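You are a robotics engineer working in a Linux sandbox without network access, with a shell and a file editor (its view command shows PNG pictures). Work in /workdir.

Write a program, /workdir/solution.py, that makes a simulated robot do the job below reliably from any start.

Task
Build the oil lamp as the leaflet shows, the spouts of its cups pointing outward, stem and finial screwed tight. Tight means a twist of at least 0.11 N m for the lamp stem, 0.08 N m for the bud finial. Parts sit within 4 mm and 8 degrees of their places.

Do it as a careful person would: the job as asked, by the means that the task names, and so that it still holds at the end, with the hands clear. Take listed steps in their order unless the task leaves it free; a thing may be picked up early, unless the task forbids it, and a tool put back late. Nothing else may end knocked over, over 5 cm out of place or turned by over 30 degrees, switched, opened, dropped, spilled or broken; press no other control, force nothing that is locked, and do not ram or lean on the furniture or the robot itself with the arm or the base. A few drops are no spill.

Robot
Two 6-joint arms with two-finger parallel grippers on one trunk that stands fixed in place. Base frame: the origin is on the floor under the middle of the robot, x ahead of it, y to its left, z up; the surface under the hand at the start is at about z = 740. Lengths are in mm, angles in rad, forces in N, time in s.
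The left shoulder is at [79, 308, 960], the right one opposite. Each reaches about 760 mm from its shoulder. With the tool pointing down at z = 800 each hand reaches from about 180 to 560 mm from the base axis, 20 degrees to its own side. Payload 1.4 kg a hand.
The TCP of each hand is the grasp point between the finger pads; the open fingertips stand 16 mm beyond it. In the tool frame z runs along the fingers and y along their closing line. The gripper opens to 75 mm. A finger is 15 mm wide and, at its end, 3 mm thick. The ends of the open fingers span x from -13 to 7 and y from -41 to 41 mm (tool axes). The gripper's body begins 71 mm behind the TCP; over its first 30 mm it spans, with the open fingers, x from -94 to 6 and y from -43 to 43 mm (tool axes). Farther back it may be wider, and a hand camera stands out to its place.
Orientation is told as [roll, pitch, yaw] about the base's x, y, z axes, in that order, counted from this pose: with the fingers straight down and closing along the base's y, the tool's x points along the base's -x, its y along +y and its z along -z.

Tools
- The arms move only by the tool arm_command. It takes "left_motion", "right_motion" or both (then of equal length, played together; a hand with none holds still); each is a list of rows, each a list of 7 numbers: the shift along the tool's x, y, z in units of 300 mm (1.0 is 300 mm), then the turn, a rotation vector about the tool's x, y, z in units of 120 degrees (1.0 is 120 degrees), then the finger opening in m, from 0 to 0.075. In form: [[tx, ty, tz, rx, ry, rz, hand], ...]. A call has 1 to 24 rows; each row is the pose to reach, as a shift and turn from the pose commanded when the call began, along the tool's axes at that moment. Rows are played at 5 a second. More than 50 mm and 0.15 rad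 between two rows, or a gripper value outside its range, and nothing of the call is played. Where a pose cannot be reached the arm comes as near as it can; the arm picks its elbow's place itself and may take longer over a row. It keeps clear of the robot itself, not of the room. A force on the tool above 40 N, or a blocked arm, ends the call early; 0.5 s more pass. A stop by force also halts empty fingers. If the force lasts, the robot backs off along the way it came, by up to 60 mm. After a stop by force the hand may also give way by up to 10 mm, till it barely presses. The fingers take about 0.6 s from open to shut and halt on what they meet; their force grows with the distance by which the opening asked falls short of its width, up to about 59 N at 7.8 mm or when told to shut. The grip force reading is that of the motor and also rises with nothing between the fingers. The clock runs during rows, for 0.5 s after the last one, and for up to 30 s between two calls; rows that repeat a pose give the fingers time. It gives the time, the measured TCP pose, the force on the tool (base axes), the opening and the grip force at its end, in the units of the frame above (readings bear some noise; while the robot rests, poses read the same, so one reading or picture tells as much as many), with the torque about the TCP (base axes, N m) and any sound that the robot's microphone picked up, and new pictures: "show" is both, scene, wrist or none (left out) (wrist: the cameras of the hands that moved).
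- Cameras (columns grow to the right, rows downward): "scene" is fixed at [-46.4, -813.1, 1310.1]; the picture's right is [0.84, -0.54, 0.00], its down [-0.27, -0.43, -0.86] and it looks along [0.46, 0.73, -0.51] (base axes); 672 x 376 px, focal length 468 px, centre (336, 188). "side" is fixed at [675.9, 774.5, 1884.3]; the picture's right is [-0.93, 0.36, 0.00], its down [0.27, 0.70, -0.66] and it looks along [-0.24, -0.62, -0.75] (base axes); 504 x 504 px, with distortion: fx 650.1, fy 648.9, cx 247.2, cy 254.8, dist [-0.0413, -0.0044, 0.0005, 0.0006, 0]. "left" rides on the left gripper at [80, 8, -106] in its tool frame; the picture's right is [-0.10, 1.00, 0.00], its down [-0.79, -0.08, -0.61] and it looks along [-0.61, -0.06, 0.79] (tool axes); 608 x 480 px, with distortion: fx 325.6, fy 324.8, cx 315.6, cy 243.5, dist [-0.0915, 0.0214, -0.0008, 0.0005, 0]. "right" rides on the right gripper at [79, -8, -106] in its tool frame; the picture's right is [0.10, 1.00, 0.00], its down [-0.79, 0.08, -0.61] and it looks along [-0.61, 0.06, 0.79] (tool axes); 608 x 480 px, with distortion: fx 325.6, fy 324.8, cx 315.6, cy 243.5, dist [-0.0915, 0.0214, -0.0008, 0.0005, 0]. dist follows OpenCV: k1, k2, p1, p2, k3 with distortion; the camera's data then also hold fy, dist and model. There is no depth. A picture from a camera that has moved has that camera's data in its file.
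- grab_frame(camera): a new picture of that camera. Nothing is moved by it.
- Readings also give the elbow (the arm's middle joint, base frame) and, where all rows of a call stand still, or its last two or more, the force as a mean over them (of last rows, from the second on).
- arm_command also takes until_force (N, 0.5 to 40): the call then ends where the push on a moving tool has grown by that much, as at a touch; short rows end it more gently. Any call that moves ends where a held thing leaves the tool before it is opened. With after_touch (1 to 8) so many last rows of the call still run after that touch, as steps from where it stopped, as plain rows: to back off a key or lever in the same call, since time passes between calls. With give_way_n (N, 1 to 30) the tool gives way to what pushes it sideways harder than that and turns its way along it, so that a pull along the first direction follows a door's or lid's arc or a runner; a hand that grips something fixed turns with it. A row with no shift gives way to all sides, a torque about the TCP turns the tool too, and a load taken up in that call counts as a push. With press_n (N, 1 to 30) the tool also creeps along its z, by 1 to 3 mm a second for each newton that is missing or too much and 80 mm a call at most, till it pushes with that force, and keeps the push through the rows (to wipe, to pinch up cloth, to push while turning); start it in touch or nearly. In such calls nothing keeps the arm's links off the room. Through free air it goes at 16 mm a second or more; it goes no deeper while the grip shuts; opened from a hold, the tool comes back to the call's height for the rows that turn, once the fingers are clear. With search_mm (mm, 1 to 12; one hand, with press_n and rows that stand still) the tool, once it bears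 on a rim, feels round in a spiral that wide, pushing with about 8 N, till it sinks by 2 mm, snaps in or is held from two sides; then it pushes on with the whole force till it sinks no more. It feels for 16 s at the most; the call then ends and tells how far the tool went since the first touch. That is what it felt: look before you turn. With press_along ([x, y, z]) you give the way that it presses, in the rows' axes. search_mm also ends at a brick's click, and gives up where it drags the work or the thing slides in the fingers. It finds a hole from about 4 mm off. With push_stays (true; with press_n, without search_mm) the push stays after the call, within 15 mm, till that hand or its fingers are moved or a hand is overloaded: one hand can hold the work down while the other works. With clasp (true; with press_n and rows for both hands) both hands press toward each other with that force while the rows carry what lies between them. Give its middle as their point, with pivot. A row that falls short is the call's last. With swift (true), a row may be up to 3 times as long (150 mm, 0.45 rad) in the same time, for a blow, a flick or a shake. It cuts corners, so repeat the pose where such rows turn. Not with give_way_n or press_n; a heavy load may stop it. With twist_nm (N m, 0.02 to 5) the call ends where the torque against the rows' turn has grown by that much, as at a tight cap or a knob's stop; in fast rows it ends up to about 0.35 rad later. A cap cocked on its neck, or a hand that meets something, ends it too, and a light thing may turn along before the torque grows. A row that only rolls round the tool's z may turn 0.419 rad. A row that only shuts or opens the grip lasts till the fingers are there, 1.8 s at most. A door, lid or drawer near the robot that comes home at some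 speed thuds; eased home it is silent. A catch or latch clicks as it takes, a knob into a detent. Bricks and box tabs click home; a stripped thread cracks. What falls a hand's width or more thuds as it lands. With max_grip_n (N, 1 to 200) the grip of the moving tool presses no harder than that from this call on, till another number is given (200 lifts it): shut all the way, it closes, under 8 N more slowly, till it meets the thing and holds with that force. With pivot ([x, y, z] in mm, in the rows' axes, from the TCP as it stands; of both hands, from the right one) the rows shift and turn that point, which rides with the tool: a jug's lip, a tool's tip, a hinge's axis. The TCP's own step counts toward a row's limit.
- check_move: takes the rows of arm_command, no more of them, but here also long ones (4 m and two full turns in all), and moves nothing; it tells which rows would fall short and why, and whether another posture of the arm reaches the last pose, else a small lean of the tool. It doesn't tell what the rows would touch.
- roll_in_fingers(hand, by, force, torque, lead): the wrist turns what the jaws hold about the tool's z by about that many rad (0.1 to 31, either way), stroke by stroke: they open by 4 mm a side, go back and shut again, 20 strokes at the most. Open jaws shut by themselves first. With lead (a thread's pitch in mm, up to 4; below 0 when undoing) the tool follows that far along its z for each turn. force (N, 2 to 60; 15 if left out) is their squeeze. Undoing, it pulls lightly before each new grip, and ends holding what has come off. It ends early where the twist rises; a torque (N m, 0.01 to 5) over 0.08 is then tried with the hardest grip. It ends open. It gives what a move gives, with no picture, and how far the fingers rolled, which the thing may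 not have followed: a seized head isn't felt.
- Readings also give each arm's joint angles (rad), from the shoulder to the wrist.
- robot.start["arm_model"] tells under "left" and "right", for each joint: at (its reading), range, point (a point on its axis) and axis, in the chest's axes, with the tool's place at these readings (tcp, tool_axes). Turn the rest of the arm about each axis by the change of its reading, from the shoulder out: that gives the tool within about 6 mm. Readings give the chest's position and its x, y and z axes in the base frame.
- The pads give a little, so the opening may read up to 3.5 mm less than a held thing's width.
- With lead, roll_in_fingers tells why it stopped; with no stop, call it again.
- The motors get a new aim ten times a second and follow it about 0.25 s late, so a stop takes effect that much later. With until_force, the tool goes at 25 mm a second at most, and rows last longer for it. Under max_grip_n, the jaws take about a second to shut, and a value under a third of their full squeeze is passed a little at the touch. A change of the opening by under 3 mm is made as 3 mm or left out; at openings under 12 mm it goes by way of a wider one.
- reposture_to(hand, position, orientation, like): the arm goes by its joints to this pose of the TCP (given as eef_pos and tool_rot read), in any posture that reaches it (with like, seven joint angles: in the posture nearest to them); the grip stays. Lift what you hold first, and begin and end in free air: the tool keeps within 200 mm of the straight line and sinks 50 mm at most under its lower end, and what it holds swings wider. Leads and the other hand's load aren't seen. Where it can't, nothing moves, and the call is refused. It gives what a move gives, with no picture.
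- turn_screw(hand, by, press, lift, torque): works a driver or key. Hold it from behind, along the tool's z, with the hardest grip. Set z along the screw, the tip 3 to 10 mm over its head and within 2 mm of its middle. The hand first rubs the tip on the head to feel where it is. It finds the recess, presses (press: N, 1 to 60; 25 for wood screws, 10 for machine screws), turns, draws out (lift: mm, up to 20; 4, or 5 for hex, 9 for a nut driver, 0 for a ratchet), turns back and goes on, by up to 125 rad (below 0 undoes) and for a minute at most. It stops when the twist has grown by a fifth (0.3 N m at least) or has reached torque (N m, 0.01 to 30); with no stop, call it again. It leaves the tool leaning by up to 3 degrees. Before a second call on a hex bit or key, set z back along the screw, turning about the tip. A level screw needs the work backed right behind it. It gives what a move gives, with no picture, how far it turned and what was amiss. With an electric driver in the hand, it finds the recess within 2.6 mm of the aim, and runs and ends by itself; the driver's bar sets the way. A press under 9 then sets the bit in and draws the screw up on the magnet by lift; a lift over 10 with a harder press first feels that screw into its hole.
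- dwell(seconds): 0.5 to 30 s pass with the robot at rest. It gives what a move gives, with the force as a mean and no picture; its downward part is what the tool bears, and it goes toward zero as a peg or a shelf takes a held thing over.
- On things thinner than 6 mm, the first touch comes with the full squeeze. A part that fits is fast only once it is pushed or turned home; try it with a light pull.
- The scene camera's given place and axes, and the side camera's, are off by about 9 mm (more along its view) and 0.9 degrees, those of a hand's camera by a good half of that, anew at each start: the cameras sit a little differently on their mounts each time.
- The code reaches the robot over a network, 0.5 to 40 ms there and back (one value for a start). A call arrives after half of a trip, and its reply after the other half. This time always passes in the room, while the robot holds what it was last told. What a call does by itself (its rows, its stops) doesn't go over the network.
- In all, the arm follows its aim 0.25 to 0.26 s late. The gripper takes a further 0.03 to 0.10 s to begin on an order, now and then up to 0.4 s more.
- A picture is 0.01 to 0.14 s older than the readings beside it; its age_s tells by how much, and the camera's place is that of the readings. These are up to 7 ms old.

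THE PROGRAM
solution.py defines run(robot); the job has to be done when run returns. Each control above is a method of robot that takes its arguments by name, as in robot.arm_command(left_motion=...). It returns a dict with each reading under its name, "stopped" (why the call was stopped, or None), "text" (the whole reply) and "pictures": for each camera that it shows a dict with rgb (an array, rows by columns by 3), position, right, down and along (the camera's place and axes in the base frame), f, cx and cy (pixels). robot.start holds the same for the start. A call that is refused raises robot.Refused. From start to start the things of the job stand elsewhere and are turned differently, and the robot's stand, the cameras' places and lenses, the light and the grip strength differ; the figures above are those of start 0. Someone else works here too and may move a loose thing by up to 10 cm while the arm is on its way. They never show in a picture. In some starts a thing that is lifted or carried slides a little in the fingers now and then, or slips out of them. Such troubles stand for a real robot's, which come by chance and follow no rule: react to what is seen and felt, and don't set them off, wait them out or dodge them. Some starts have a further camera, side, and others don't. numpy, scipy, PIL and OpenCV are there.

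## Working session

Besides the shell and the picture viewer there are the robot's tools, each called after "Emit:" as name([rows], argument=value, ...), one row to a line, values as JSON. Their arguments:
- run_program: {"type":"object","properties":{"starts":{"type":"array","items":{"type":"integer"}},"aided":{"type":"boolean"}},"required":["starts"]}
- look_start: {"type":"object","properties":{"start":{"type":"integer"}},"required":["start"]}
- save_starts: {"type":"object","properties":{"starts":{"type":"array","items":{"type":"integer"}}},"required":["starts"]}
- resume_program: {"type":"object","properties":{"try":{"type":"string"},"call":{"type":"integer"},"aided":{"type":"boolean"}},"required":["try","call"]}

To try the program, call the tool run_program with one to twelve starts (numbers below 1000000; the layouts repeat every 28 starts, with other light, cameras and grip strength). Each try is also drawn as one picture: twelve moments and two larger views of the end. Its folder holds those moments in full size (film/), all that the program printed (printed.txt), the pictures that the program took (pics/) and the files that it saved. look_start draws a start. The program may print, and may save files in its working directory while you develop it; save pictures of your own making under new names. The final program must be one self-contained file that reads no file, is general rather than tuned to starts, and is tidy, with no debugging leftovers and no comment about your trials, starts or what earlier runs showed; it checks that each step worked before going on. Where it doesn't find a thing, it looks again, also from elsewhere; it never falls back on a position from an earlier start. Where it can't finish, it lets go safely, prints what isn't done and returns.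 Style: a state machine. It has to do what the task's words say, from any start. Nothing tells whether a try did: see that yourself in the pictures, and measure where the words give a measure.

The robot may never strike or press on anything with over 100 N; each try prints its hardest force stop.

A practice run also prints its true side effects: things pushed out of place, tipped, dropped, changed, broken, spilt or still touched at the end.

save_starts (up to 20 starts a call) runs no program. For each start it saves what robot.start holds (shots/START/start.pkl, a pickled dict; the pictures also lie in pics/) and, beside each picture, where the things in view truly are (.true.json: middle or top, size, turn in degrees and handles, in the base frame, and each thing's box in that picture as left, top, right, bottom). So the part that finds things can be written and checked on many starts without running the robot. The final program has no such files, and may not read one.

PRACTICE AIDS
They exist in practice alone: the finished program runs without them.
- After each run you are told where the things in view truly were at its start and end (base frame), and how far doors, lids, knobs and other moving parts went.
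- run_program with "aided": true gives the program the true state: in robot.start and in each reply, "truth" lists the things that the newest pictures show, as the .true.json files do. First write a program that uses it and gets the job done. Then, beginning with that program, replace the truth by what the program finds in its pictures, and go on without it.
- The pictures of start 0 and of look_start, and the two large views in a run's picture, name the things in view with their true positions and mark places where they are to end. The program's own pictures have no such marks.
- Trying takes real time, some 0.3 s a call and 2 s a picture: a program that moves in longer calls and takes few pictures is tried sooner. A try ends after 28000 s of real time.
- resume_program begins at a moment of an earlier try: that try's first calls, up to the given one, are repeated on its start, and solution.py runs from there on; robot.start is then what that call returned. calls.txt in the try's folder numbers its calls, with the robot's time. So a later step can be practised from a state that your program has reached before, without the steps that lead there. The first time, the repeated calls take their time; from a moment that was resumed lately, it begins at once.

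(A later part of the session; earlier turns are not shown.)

View /workdir/tmp/a.png

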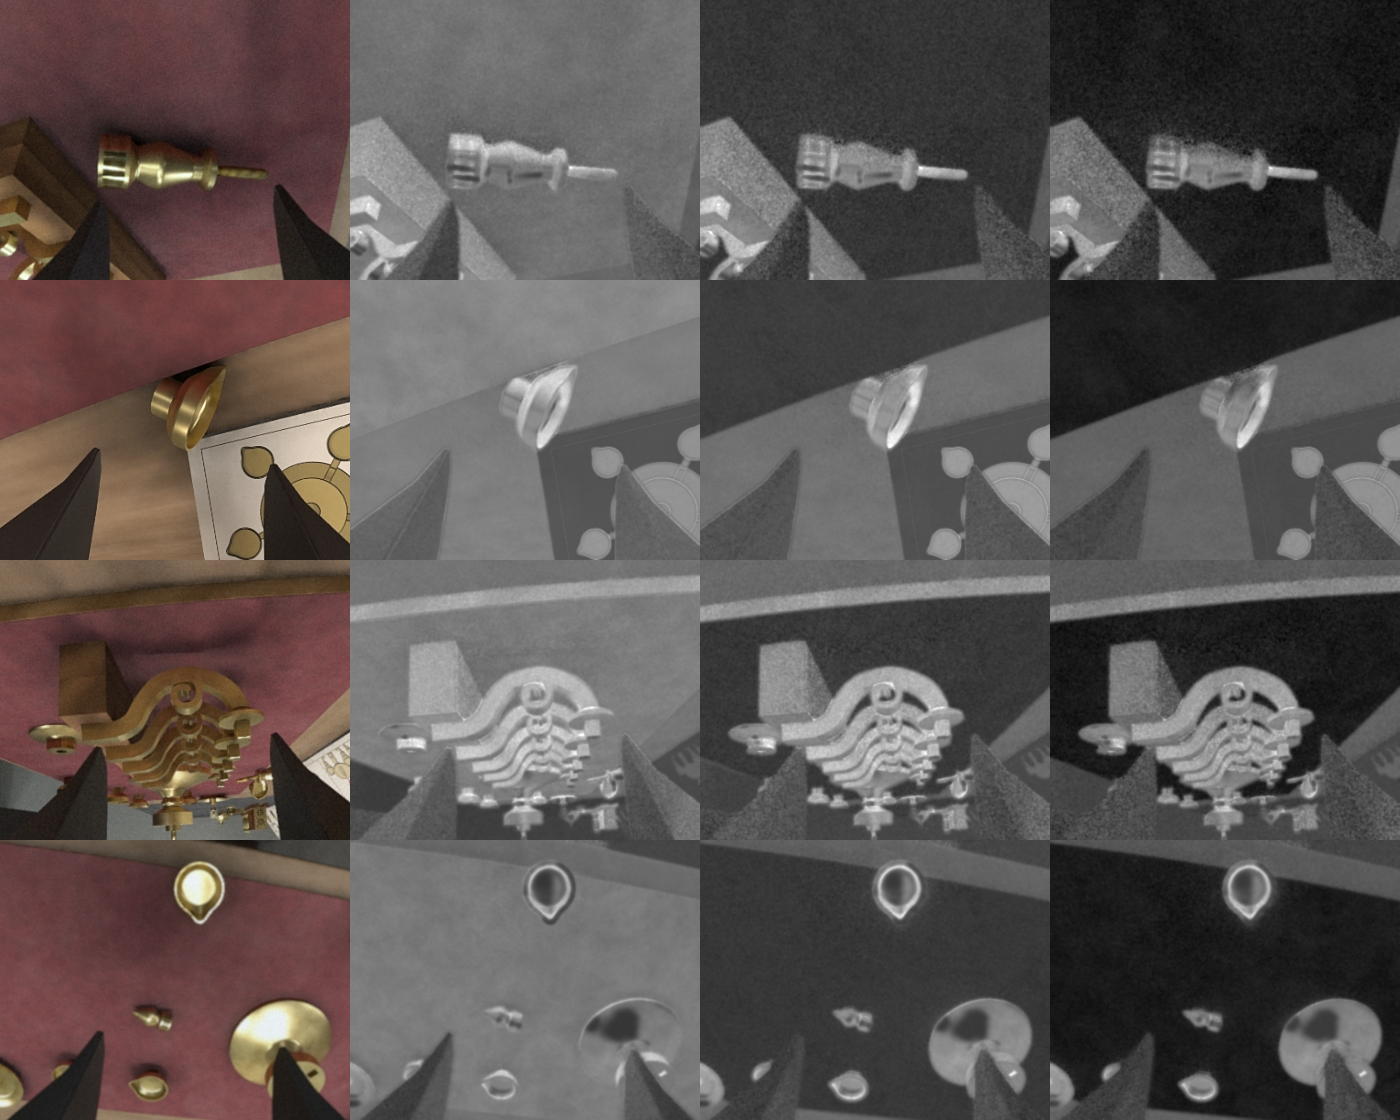

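```bash
cd /workdir && ls && ls dev tools tmp data runs && wc -l dev/*.py
```

```text
data
dev
pics
runs
shots
solution.py
start0
tmp
tools
data:
cal.pkl
close0.pkl
close15.pkl

dev:
__pycache__
kin.py
probe.py
shapefit.py
shapes.py
vis.py

runs:
003_start19
004_start0
005_start0
006_start0
007_start0
008_start0
009_start2
009_start9
010_start2
010_start9
011_start15

tmp:
P.pkl
a.png
b.png
c.png
scenes0.png
scenes1.png
scenes2.png
scenes3.png
t1.py
t2.py
t3.py
t4.py
t5.py
t6.py
t7.py
t8.py
t9.py

tools:
logm.py
mont.py
summ.py
truth.py
   51 dev/kin.py
   58 dev/probe.py
   41 dev/shapefit.py
    8 dev/shapes.py
  161 dev/vis.py
  319 total
```

```bash
cd /workdir && cat dev/vis.py dev/kin.py dev/probe.py dev/shapefit.py dev/shapes.py
```

```text
import numpy as np, cv2
from kin import *
def unit(v): return v/np.linalg.norm(v,axis=-1,keepdims=True)
def apply(M,p): return np.asarray(p)@M[:3,:3].T+M[:3,3]
def loft(rings,cap=False):
    "rings (m,n,3), counter-clockwise seen from the last ring"
    rings=np.asarray(rings,float); m,n,_=rings.shape
    i,j=np.mgrid[:m-1,:n]; a=i*n+j; b=i*n+(j+1)%n
    F=np.concatenate([np.stack([a,b,b+n],-1).reshape(-1,3),np.stack([a,b+n,a+n],-1).reshape(-1,3)])
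    if cap:
        k=np.arange(1,n-1)
        F=np.concatenate([F,np.c_[0*k,k+1,k],np.c_[0*k,k,k+1]+(m-1)*n])
    return rings.reshape(-1,3),F
def lathe(profile,n=36,at=(0,0,0)):
    r,z=np.array(profile,float).T; a=np.arange(n)*2*np.pi/n
    r=np.maximum(r,0.01)
    return loft(np.stack([np.outer(r,np.cos(a)),np.outer(r,np.sin(a)),np.outer(z,np.ones(n))],-1)+at)
def rect(x0,x1,y,z): return [[x0,-y,z],[x1,-y,z],[x1,y,z],[x0,y,z]]
def moved(mesh,M): return apply(M,mesh[0]),mesh[1]
class Shape:
    def __init__(s,meshes,lines=(),crease=35):
        V=[];F=[];k=0
        for v,f in meshes: V.append(v);F.append(f+k);k+=len(v)
        s.V=np.concatenate(V); s.F=np.concatenate(F)
        t=s.V[s.F]; s.N=unit(np.cross(t[:,1]-t[:,0],t[:,2]-t[:,0])+1e-12); s.D=(s.N*t[:,0]).sum(1)
        E=np.sort(np.stack([s.F,np.roll(s.F,-1,1)],-1).reshape(-1,2),1); o=np.lexsort(E.T); E=E[o]
        pair=np.flatnonzero((E[1:]==E[:-1]).all(1))
        s.E=E[pair]; s.EF=np.c_[o[pair]//3,o[pair+1]//3]
        c=(s.N[s.EF[:,0]]*s.N[s.EF[:,1]]).sum(1)
        keep=c<0.9999; s.E,s.EF=s.E[keep],s.EF[keep]; s.sharp=c[keep]<np.cos(np.radians(crease))
        s.L=np.array(lines,float).reshape(-1,2,3)
    def outline(s,eye,step):
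        front=s.N@eye>s.D; a,b=front[s.EF].T
        k=np.flatnonzero((a!=b)|(a&s.sharp))
        seg=np.concatenate([s.V[s.E[k]],s.L]); d=seg[:,1]-seg[:,0]; ray=seg.mean(1)-eye
        size=np.linalg.norm(np.cross(d,ray),axis=1)/(ray*ray).sum(1)/step
        end=np.cumsum(size); at=np.arange(0.5,end[-1]); i=np.searchsorted(end,at); u=1-(end[i]-at)/size[i]
        s.src=(np.r_[k,-1-np.arange(len(s.L))][i],u)
        return seg[i,0]+d[i]*u[:,None],unit(d[i])
    def hides(s,eye,P,eps=0.35):
        f=s.N@eye>s.D; t=(s.V[s.F[f]]-eye).astype(np.float32); d=(P-eye).astype(np.float32)
        hit=P.astype(np.float32)@s.N[f].T.astype(np.float32)<(s.D[f]-eps).astype(np.float32)
        for i in range(3): hit&=d@np.cross(t[:,i],t[:,(i+1)%3]).T<=0
        return hit.any(1)
class View:
    def __init__(s,pic):
        s.rgb=pic['rgb']; s.h,s.w=s.rgb.shape[:2]
        s.f=np.array([pic['f'],pic.get('fy',pic['f'])]); s.c=np.array([pic['cx'],pic['cy']])-0.5
        s.k=np.array(pic.get('dist',np.zeros(5)),float)
        s.read=T(Rot.from_matrix(np.c_[pic['right'],pic['down'],pic['along']]).as_matrix(),pic['position']); s.pose=s.read
        s.img=cv2.GaussianBlur(np.sqrt(s.rgb.astype(np.float32)+8)*16,(0,0),0.7)
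    def project(s,P):
        x,y=P[...,0]/P[...,2],P[...,1]/P[...,2]; r=x*x+y*y; k=s.k
        g=1+r*(k[0]+r*(k[1]+r*k[4]))
        return np.stack([x*g+2*k[2]*x*y+k[3]*(r+2*x*x),y*g+2*k[3]*x*y+k[2]*(r+2*y*y)],-1)*s.f+s.c
    def ray(s,uv):
        K=np.array([[s.f[0],0,s.c[0]],[0,s.f[1],s.c[1]],[0,0,1]])
        p=cv2.undistortPoints(np.array(uv,float).reshape(-1,1,2),K,s.k).reshape(-1,2)
        return np.c_[p,np.ones(len(p))]
    def sample(s,uv): return cv2.remap(s.img,uv.astype(np.float32),None,cv2.INTER_LINEAR,borderMode=cv2.BORDER_REPLICATE)
def contour(view,shape,M,others=(),px=3):
    "visible edge samples of shape at camera-frame pose M"
    eye=inv(M)[:3,3]
    P,D=shape.outline(eye,px/view.f[0]); src=shape.src
    C=apply(M,P); uv=view.project(C)
    ok=(C[:,2]>20)&(uv>4).all(1)&(uv<[view.w-5,view.h-5]).all(1)
    ok[ok]=~shape.hides(eye,P[ok])
    for o,O in others:
        I=inv(O); ok[ok]=~o.hides(I[:3,3],apply(I,C[ok]))
    C,uv=C[ok],uv[ok]; t=unit(view.project(C+0.05*D[ok]@M[:3,:3].T)-uv)
    shape.src=(src[0][ok],src[1][ok])
    return P[ok],uv,np.c_[t[:,1],-t[:,0]]
def profile(view,uv,n,reach,step=0.5):
    d=np.arange(-reach-step,reach+1.5*step,step); t=np.c_[-n[:,1],n[:,0]]
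    g=uv[:,None]+d[:,None]*n[:,None]
    c=sum(view.sample(g+k*t[:,None]) for k in(-1.2,0,1.2))/3
    return d[1:-1],np.linalg.norm(c[:,2:]-c[:,:-2],axis=2)/(2*step)
def peaks(view,uv,n,reach):
    d,g=profile(view,uv,n,reach)
    a,b,c=g[:,:-2],g[:,1:-1],g[:,2:]
    top=(b>a)&(b>=c)
    pos=d[1:-1]+0.25*(a-c)/np.minimum(a-2*b+c,-1e-6)*top
    w=top*b*b/(b*b+10**2)
    return pos,w
def jac(view,M,P,n):
    "d(normal offset)/d(twist in the shape's frame)"
    C=apply(M,P); z=C[:,2:]
    uv=view.project(C)
    G=np.stack([((view.project(C+0.01*e)-uv)*n).sum(1)/0.01 for e in np.eye(3)],1)@M[:3,:3]
    return np.c_[G,np.cross(P,G)]
def twist(x): return T(rv(x[3:]),x[:3])
def log(M): return np.r_[M[:3,3],Rot.from_matrix(M[:3,:3]).as_rotvec()]
def match(pos,w,r,sig):
    p=w*np.exp(-0.5*((pos-r[:,None])/sig)**2); s=p.sum(1)
    return (p*pos).sum(1)/(s+1e-9),s/(s+0.15)*np.minimum(p.max(1)*2+0.2,1)
def table(pos,w,reach,sig):
    "best edge support at each offset, in quarter pixels"
    k=np.argsort(-w,1)[:,:max(4,int(reach*0.7))]; pos,w=np.take_along_axis(pos,k,1),np.take_along_axis(w,k,1)
    d=np.arange(-reach,reach+0.1,0.25,dtype=np.float32)
    t=(w[:,:,None].astype(np.float32)*np.exp(-0.5*((pos[:,:,None].astype(np.float32)-d)/sig)**2)).max(1); t[:,[0,-1]]=0
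    return t
def support(t,R,reach):
    i=np.clip((R+reach)*4+0.5,0,t.shape[1]-1).astype(np.int32)+np.arange(len(t),dtype=np.int32)*t.shape[1]
    return t.ravel()[i].mean(-1)
RNG=np.random.default_rng(1)
def fit(view,shape,M,others=(),prior=(5,5,5,.05,.05,.05),search=True,rounds=3):
    M0=M; sd=np.array(prior,float); A0=np.diag(1/sd**2)
    if search:
        P,uv,n=contour(view,shape,M,others,4)
        if len(P)<10: return M,0,None
        J=jac(view,M,P,n); reach=float(np.clip(np.ceil(2.5*np.linalg.norm(J*sd,axis=1).max()),5,45))
        pos,w=peaks(view,uv,n,reach); X=RNG.normal(size=(3000,6))*sd; Jt=J.T.astype(np.float32)
        shake=np.linalg.cholesky(np.linalg.inv(J.T@J/len(J)+A0*4))
        for sig,keep,kids in((2.0,100,12),(1.4,60,12),(1.0,30,16),(0.8,10,30),(0.7,1,0)):
            t=table(pos,w,reach,sig)
            for rep in range(2):
                v=support(t,X.astype(np.float32)@Jt,reach)-0.004*((X/sd)**2).sum(1)
                X=X[np.argsort(-v)[:keep]]
                X=np.concatenate([X,np.repeat(X,kids,0)+RNG.normal(size=(len(X)*kids,6))@shake.T*sig*(0.5 if rep==0 else 0.35)])
        M=M@twist(X[0])
    for sig in (1.2,0.9,0.7,0.7,0.7)[:rounds]:
        P,uv,n=contour(view,shape,M,others)
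        if len(P)<10: return M,0,None
        pos,w=peaks(view,uv,n,4); J=jac(view,M,P,n); x=np.zeros(6); e=log(inv(M0)@M)
        for it in range(6):
            d,k=match(pos,w,J@x,sig); k=k/sig**2*0.3
            A=(J.T*k)@J
            x=np.linalg.solve(A+A0,J.T@(k*d)-A0@e)
        M=M@twist(x)
    r=J@x
    score=(w*np.exp(-0.5*((pos-r[:,None])/0.8)**2)).max(1)
    return M,score.mean(),A
def draw(view,items,sc=3,crop=None,px=2):
    im=cv2.resize(view.rgb[:,:,::-1],None,fx=sc,fy=sc,interpolation=cv2.INTER_CUBIC); U=[]
    for k,(shape,M) in enumerate(items):
        P,uv,n=contour(view,shape,M,[o for j,o in enumerate(items) if j!=k],px)
        U.append(uv)
        for u in (uv+0.5)*sc-0.5: im[int(round(u[1])),int(round(u[0]))]=[(255,255,0),(0,255,0),(255,0,255),(255,80,0)][k%4]
    if crop=='auto':
        u=U[0]; lo=np.maximum(u.min(0)-12,0).astype(int); hi=(u.max(0)+12).astype(int); crop=[*lo,*hi]
    if crop is not None: im=im[int(crop[1]*sc):int(crop[3]*sc),int(crop[0]*sc):int(crop[2]*sc)]
    return im
def tile(ims,cols,out='/workdir/tmp/a.png'):
    h=max(i.shape[0] for i in ims); w=max(i.shape[1] for i in ims)
    ims=[cv2.copyMakeBorder(i,0,h-i.shape[0],0,w-i.shape[1],0) for i in ims]
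    while len(ims)%cols: ims.append(np.zeros_like(ims[0]))
    cv2.imwrite(out,np.vstack([np.hstack(ims[i:i+cols]) for i in range(0,len(ims),cols)]))
def slab(view,M,x0,x1,z0,z1,sc=8,face=True,y=0,gain=1.0):
    "picture of the plane through the shape's z axis that faces the camera, with a mm grid"
    if face:
        e=inv(M)[:3,3]; M=M@T(rv([0,0,np.arctan2(e[1],e[0])+np.pi/2]))
    X,Z=np.meshgrid(np.arange(x0,x1,1/sc),np.arange(z1,z0,-1/sc))
    uv=view.project(apply(M,np.stack([X,0*X+y,Z],-1)))
    im=cv2.remap(view.rgb[:,:,::-1],uv.astype(np.float32),None,cv2.INTER_CUBIC)
    im=np.clip(im*gain,0,255).astype(np.uint8)
    for x in range(int(np.ceil(x0/5))*5,int(x1),5):
        for z in range(int(np.ceil(z0/5))*5,int(z1),5):
            cv2.circle(im,(int((x-x0)*sc),int((z1-z)*sc)),1,(255,255,0) if x%10==0 and z%10==0 else (255,0,0),-1)
            if x==int(np.ceil(x0/5))*5 and z%10==0: cv2.putText(im,str(z),(0,int((z1-z)*sc)+4),0,0.4,(0,255,255))
        if x%10==0: cv2.putText(im,str(x),(int((x-x0)*sc)-8,im.shape[0]-4),0,0.4,(0,255,255))
    return im
import numpy as np
from scipy.spatial.transform import Rotation as Rot
R0=np.diag([-1.,1,-1])
def rpy(r): return Rot.from_euler('xyz',r).as_matrix()@R0
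def rv(w): return Rot.from_rotvec(w).as_matrix()
def T(R=None,p=None):
    M=np.eye(4)
    if R is not None: M[:3,:3]=R
    if p is not None: M[:3,3]=p
    return M
def inv(M): return T(M[:3,:3].T,-M[:3,:3].T@M[:3,3])
def wrap(a): return (a+np.pi)%(2*np.pi)-np.pi
class Kin:
    J=[0,1,3,4,5,6]
    def __init__(s,m,chest):
        s.at=np.array(m['at'])[s.J]; s.range=np.array(m['range'])[s.J]
        s.point=np.array(m['point'])[s.J]+chest; s.axis=np.array(m['axis'])[s.J]
        s.axis/=np.linalg.norm(s.axis,axis=1)[:,None]
        s.home=T(Rot.from_matrix(np.array(m['tool_axes']).T).as_matrix(),np.array(m['tcp'])+chest)
        P,A=s.point,s.axis
        t=np.linalg.lstsq(np.c_[A[4],-A[5]],P[5]-P[4],rcond=None)[0]
        W=P[4]+t[0]*A[4]
        s.w=(inv(s.home)@[*W,1])[:3]
        s.r0=np.linalg.norm((P[1]-P[0])[:2]); s.l=[np.linalg.norm(P[2]-P[1]),np.linalg.norm(P[3]-P[2]),np.linalg.norm(W-P[3])]
        s.sign=np.ones(6); s.off=np.zeros(6)
        a0=s.angles(s.home)[0]
        for j in range(6):
            q=s.at.copy(); q[j]+=0.02
            s.sign[j]=np.sign(wrap(s.angles(s.fk(q))[0][j]-a0[j]))
        s.off=s.at-s.sign*a0
    def fk(s,q):
        M=np.eye(4)
        for p,a,d in zip(s.point,s.axis,q-s.at):
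            R=rv(a*d); M=M@T(R,p-R@p)
        return M@s.home
    def angles(s,M):
        R=M[...,:3,:3]; W=M[...,:3,3]+R@s.w
        d=W-s.point[0]; az=np.arctan2(d[...,1],d[...,0]); c,n=np.cos(az),np.sin(az)
        z=R[...,2]; zr=z[...,0]*c+z[...,1]*n; zn=-z[...,0]*n+z[...,1]*c
        u=np.arctan2(z[...,2],zr)
        r=np.hypot(d[...,0],d[...,1])-s.r0-s.l[2]*np.cos(u); h=W[...,2]-s.point[1][2]-s.l[2]*np.sin(u)
        D=np.hypot(r,h); l1,l2=s.l[:2]
        el=np.arccos(np.clip((D*D-l1*l1-l2*l2)/(2*l1*l2),-1,1))
        up=np.arctan2(h,r)+np.arctan2(l2*np.sin(el),l1+l2*np.cos(el))
        ax=np.stack([-np.sin(u)*c,-np.sin(u)*n,np.cos(u)],-1)
        roll=np.arctan2((ax*R[...,1]).sum(-1),-(ax*R[...,0]).sum(-1))
        return np.stack([az,up,el,wrap(up-el-u),np.arcsin(np.clip(zn,-1,1)),roll],-1),l1+l2-D
    def ik(s,M):
        a,slack=s.angles(M); q=s.off+s.sign*a
        m=np.minimum(q-s.range[:,0],s.range[:,1]-q)
        return q,np.minimum(m.min(-1),slack/100)
import numpy as np, time, pickle
from kin import *
np.set_printoptions(precision=2,suppress=True,linewidth=200)
class Arm:
    def __init__(s,robot,h):
        s.r=robot; s.h=h; s.last=robot.start
        s.M=s.read(); s.g=min(0.075,robot.start[h+'_opening']/1000); s.log=[]
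        s.k=Kin(robot.start['arm_model'][h],np.array([0,0,960.]))
    def read(s): return T(rpy(s.last[s.h+'_tool_rot']),s.last[s.h+'_eef_pos'])
    def go(s,M,g=None,step=30,astep=0.12,hold=1,quiet=False,**kw):
        if g is not None: s.g=g
        if s.k.ik(M)[1]<0: print('UNREACHABLE',M[:3,3],s.k.ik(M)); return None
        show=kw.pop('show',None)
        while True:
            D=inv(s.M)@M; d=D[:3,3]; w=Rot.from_matrix(D[:3,:3]).as_rotvec()
            n=max(1,int(np.ceil(max(np.linalg.norm(d)/step,np.linalg.norm(w)/astep))))
            m=min(n,24-hold)
            rows=[[*(d*(i+1)/n/300),*(w*(i+1)/n/np.radians(120)),s.g] for i in range(m)]
            if m==n:
                rows+=[rows[-1]]*hold
                if show: kw['show']=show
            s.last=s.r.arm_command(**{s.h+'_motion':[[float(x) for x in r] for r in rows]},**kw)
            s.M=s.M@T(rv(w*m/n),d*m/n)
            if m==n or s.last['stopped']: break
        o=s.last
        if o['pictures']: s.log.append(o)
        if not quiet: print('go',s.M[:3,3],'err',s.read()[:3,3]-s.M[:3,3],np.degrees(Rot.from_matrix(s.read()[:3,:3]@s.M[:3,:3].T).as_rotvec()),'F',o[s.h+'_contact_force'],'open',o[s.h+'_opening'],o[s.h+'_gripper_force'],'t',o['time'],o['stopped'])
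        return o
    def snap(s,cam=None):
        o=s.r.grab_frame(camera=cam or s.h); s.log.append({**s.last,'pictures':o['pictures'],'truth':o.get('truth')}); return o
def P(p,yaw=0,tilt=0,az=None):
    "tool pose: yaw deg about the vertical, then leaning outward by tilt deg toward azimuth az"
    az=yaw if az is None else az
    a=np.radians(az)
    return T(rv(np.radians(tilt)*np.array([np.sin(a),-np.cos(a),0]))@rpy([0,0,np.radians(yaw)]),p)
def truth(o,name): return [(t['centre'],t['yaw'],t['tilt']) for t in o.get('truth') or [] if name in t['name']]
def qread(a): return a.k.ik(a.read())[0]
def play(a,Ms,g=None,**kw):
    if g is not None: a.g=g
    for i in range(0,len(Ms),24):
        part=Ms[i:i+24]; I=inv(a.M)
        rows=[[*map(float,(I@M)[:3,3]/300),*map(float,Rot.from_matrix((I@M)[:3,:3]).as_rotvec()/np.radians(120)),a.g] for M in part]
        a.last=a.r.arm_command(**{a.h+'_motion':rows},**kw); a.M=part[-1]
        if a.last['stopped']:
            print('STOP',a.last['stopped']); break
    return a.last
def goq(a,q,hold=2,step=35,**kw):
    q0=a.k.ik(a.M)[0]; n=1
    while True:
        Ms=[a.M]+[a.k.fk(q0+(q-q0)*(i+1)/n) for i in range(n)]
        D=[inv(x)@y for x,y in zip(Ms,Ms[1:])]
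        if max(np.linalg.norm(d[:3,3]) for d in D)<step and max(Rot.from_matrix(d[:3,:3]).magnitude() for d in D)<0.14: break
        n+=1
    return play(a,Ms[1:]+Ms[-1:]*hold,**kw)
def goj(a,M,**kw):
    q,m=a.k.ik(M)
    if m<0.01: print('UNREACHABLE',M[:3,3]); return None
    return goq(a,q,**kw)
from vis import *
import pickle
np.set_printoptions(precision=2,suppress=True,linewidth=200)
def refine(build,par,views,poses,fixed=(),sigs=(3,2,1.5,1,1,0.8,0.7,0.7),others=None,sd=3,prior=(30,30,30,.3,.3,.3)):
    par=dict(par); names=[k for k in par if k not in fixed]; poses=list(poses); p0=np.array([par[k] for k in names],float); m=len(names)
    for sig in sigs:
        S=build(**par); dS=[build(**{**par,k:par[k]+0.01}) for k in names]
        dV=np.array([(d.V-S.V)/0.01 for d in dS]); dL=np.array([(d.L-S.L)/0.01 for d in dS])
        rows=[]
        for i,(v,M) in enumerate(zip(views,poses)):
            P,uv,n=contour(v,S,M,others[i] if others else (),2); k,u=S.src
            seg=np.zeros((m,len(k),2,3)); seg[:,k>=0]=dV[:,S.E[k[k>=0]]]
            if (k<0).any(): seg[:,k<0]=dL[:,-1-k[k<0]]
            dP=seg[:,:,0]*(1-u[:,None])+seg[:,:,1]*u[:,None]
            J=jac(v,M,P,n); rows.append((np.c_[(dP*J[None,:,:3]).sum(2).T,J],*peaks(v,uv,n,2.5*sig+2)))
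        x=np.zeros(m+6*len(views)); cur=np.array([par[k] for k in names],float)
        for it in range(5):
            A=np.diag(np.r_[np.ones(m)/sd**2,np.tile(1/np.array(prior,float)**2,len(views))]); b=np.zeros(len(x)); b[:m]=(p0-cur)/sd**2; sc=[]
            for i,(J,pos,w) in enumerate(rows):
                ix=np.r_[:m,m+6*i:m+6*i+6]; r=J@x[ix]
                d,k=match(pos,w,r,sig); k=k/sig**2*0.3
                A[np.ix_(ix,ix)]+=(J.T*k)@J; b[ix]+=J.T@(k*d); sc.append((w*np.exp(-0.5*((pos-r[:,None])/0.8)**2)).max(1).mean())
            x=np.linalg.solve(A,b)
        for j,k in enumerate(names): par[k]=par[k]+x[j]
        poses=[M@twist(x[m+6*i:m+6*i+6]) for i,M in enumerate(poses)]
    s=np.sqrt(np.diag(np.linalg.inv(A)))
    print('scores',np.array(sc)); print(', '.join(f'{k}={par[k]:.2f}' for k in par)); print('sd',s[:m])
    return par,poses
def load(f):
    L=pickle.load(open(f,'rb')); V=[]
    for o in L:
        (h,p),=o['pictures'].items(); v=View(p); v.o=o; v.hand=h; V.append(v)
    return V
import inspect
def defaults(f): return {k:v.default for k,v in inspect.signature(f).parameters.items()}
def seek(v,S,M,prior=(6,6,6,.03,.03,0.05),others=()):
    best=None
    for k in range(3):
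        r=fit(v,S,M if best is None else best[0],others,prior=np.array(prior)*(1 if k==0 else .5))
        if best is None or r[1]>best[1]: best=r
    return best[0]
from vis import *
def base_shape():
    m=[lathe([(0,0),(62,0),(62,8.9),(21,26),(12.5,40),(12.5,42),(15.8,45),(15.8,48),(12,52),(12,61.2),(30,61.2),(30,78.2),(11,78.2),(11,86.8),(3.1,86.8),(3.1,113),(0,113)],48)]
    L=[]
    for k in range(5):
        c=apply(T(rv([0,0,k*2*np.pi/5])),rect(14.85,25.05,4.12,78.21)); L+=[[c[i],c[(i+1)%4]] for i in range(4)]
    return Shape(m,L,crease=60)
BASE=base_shape()
```

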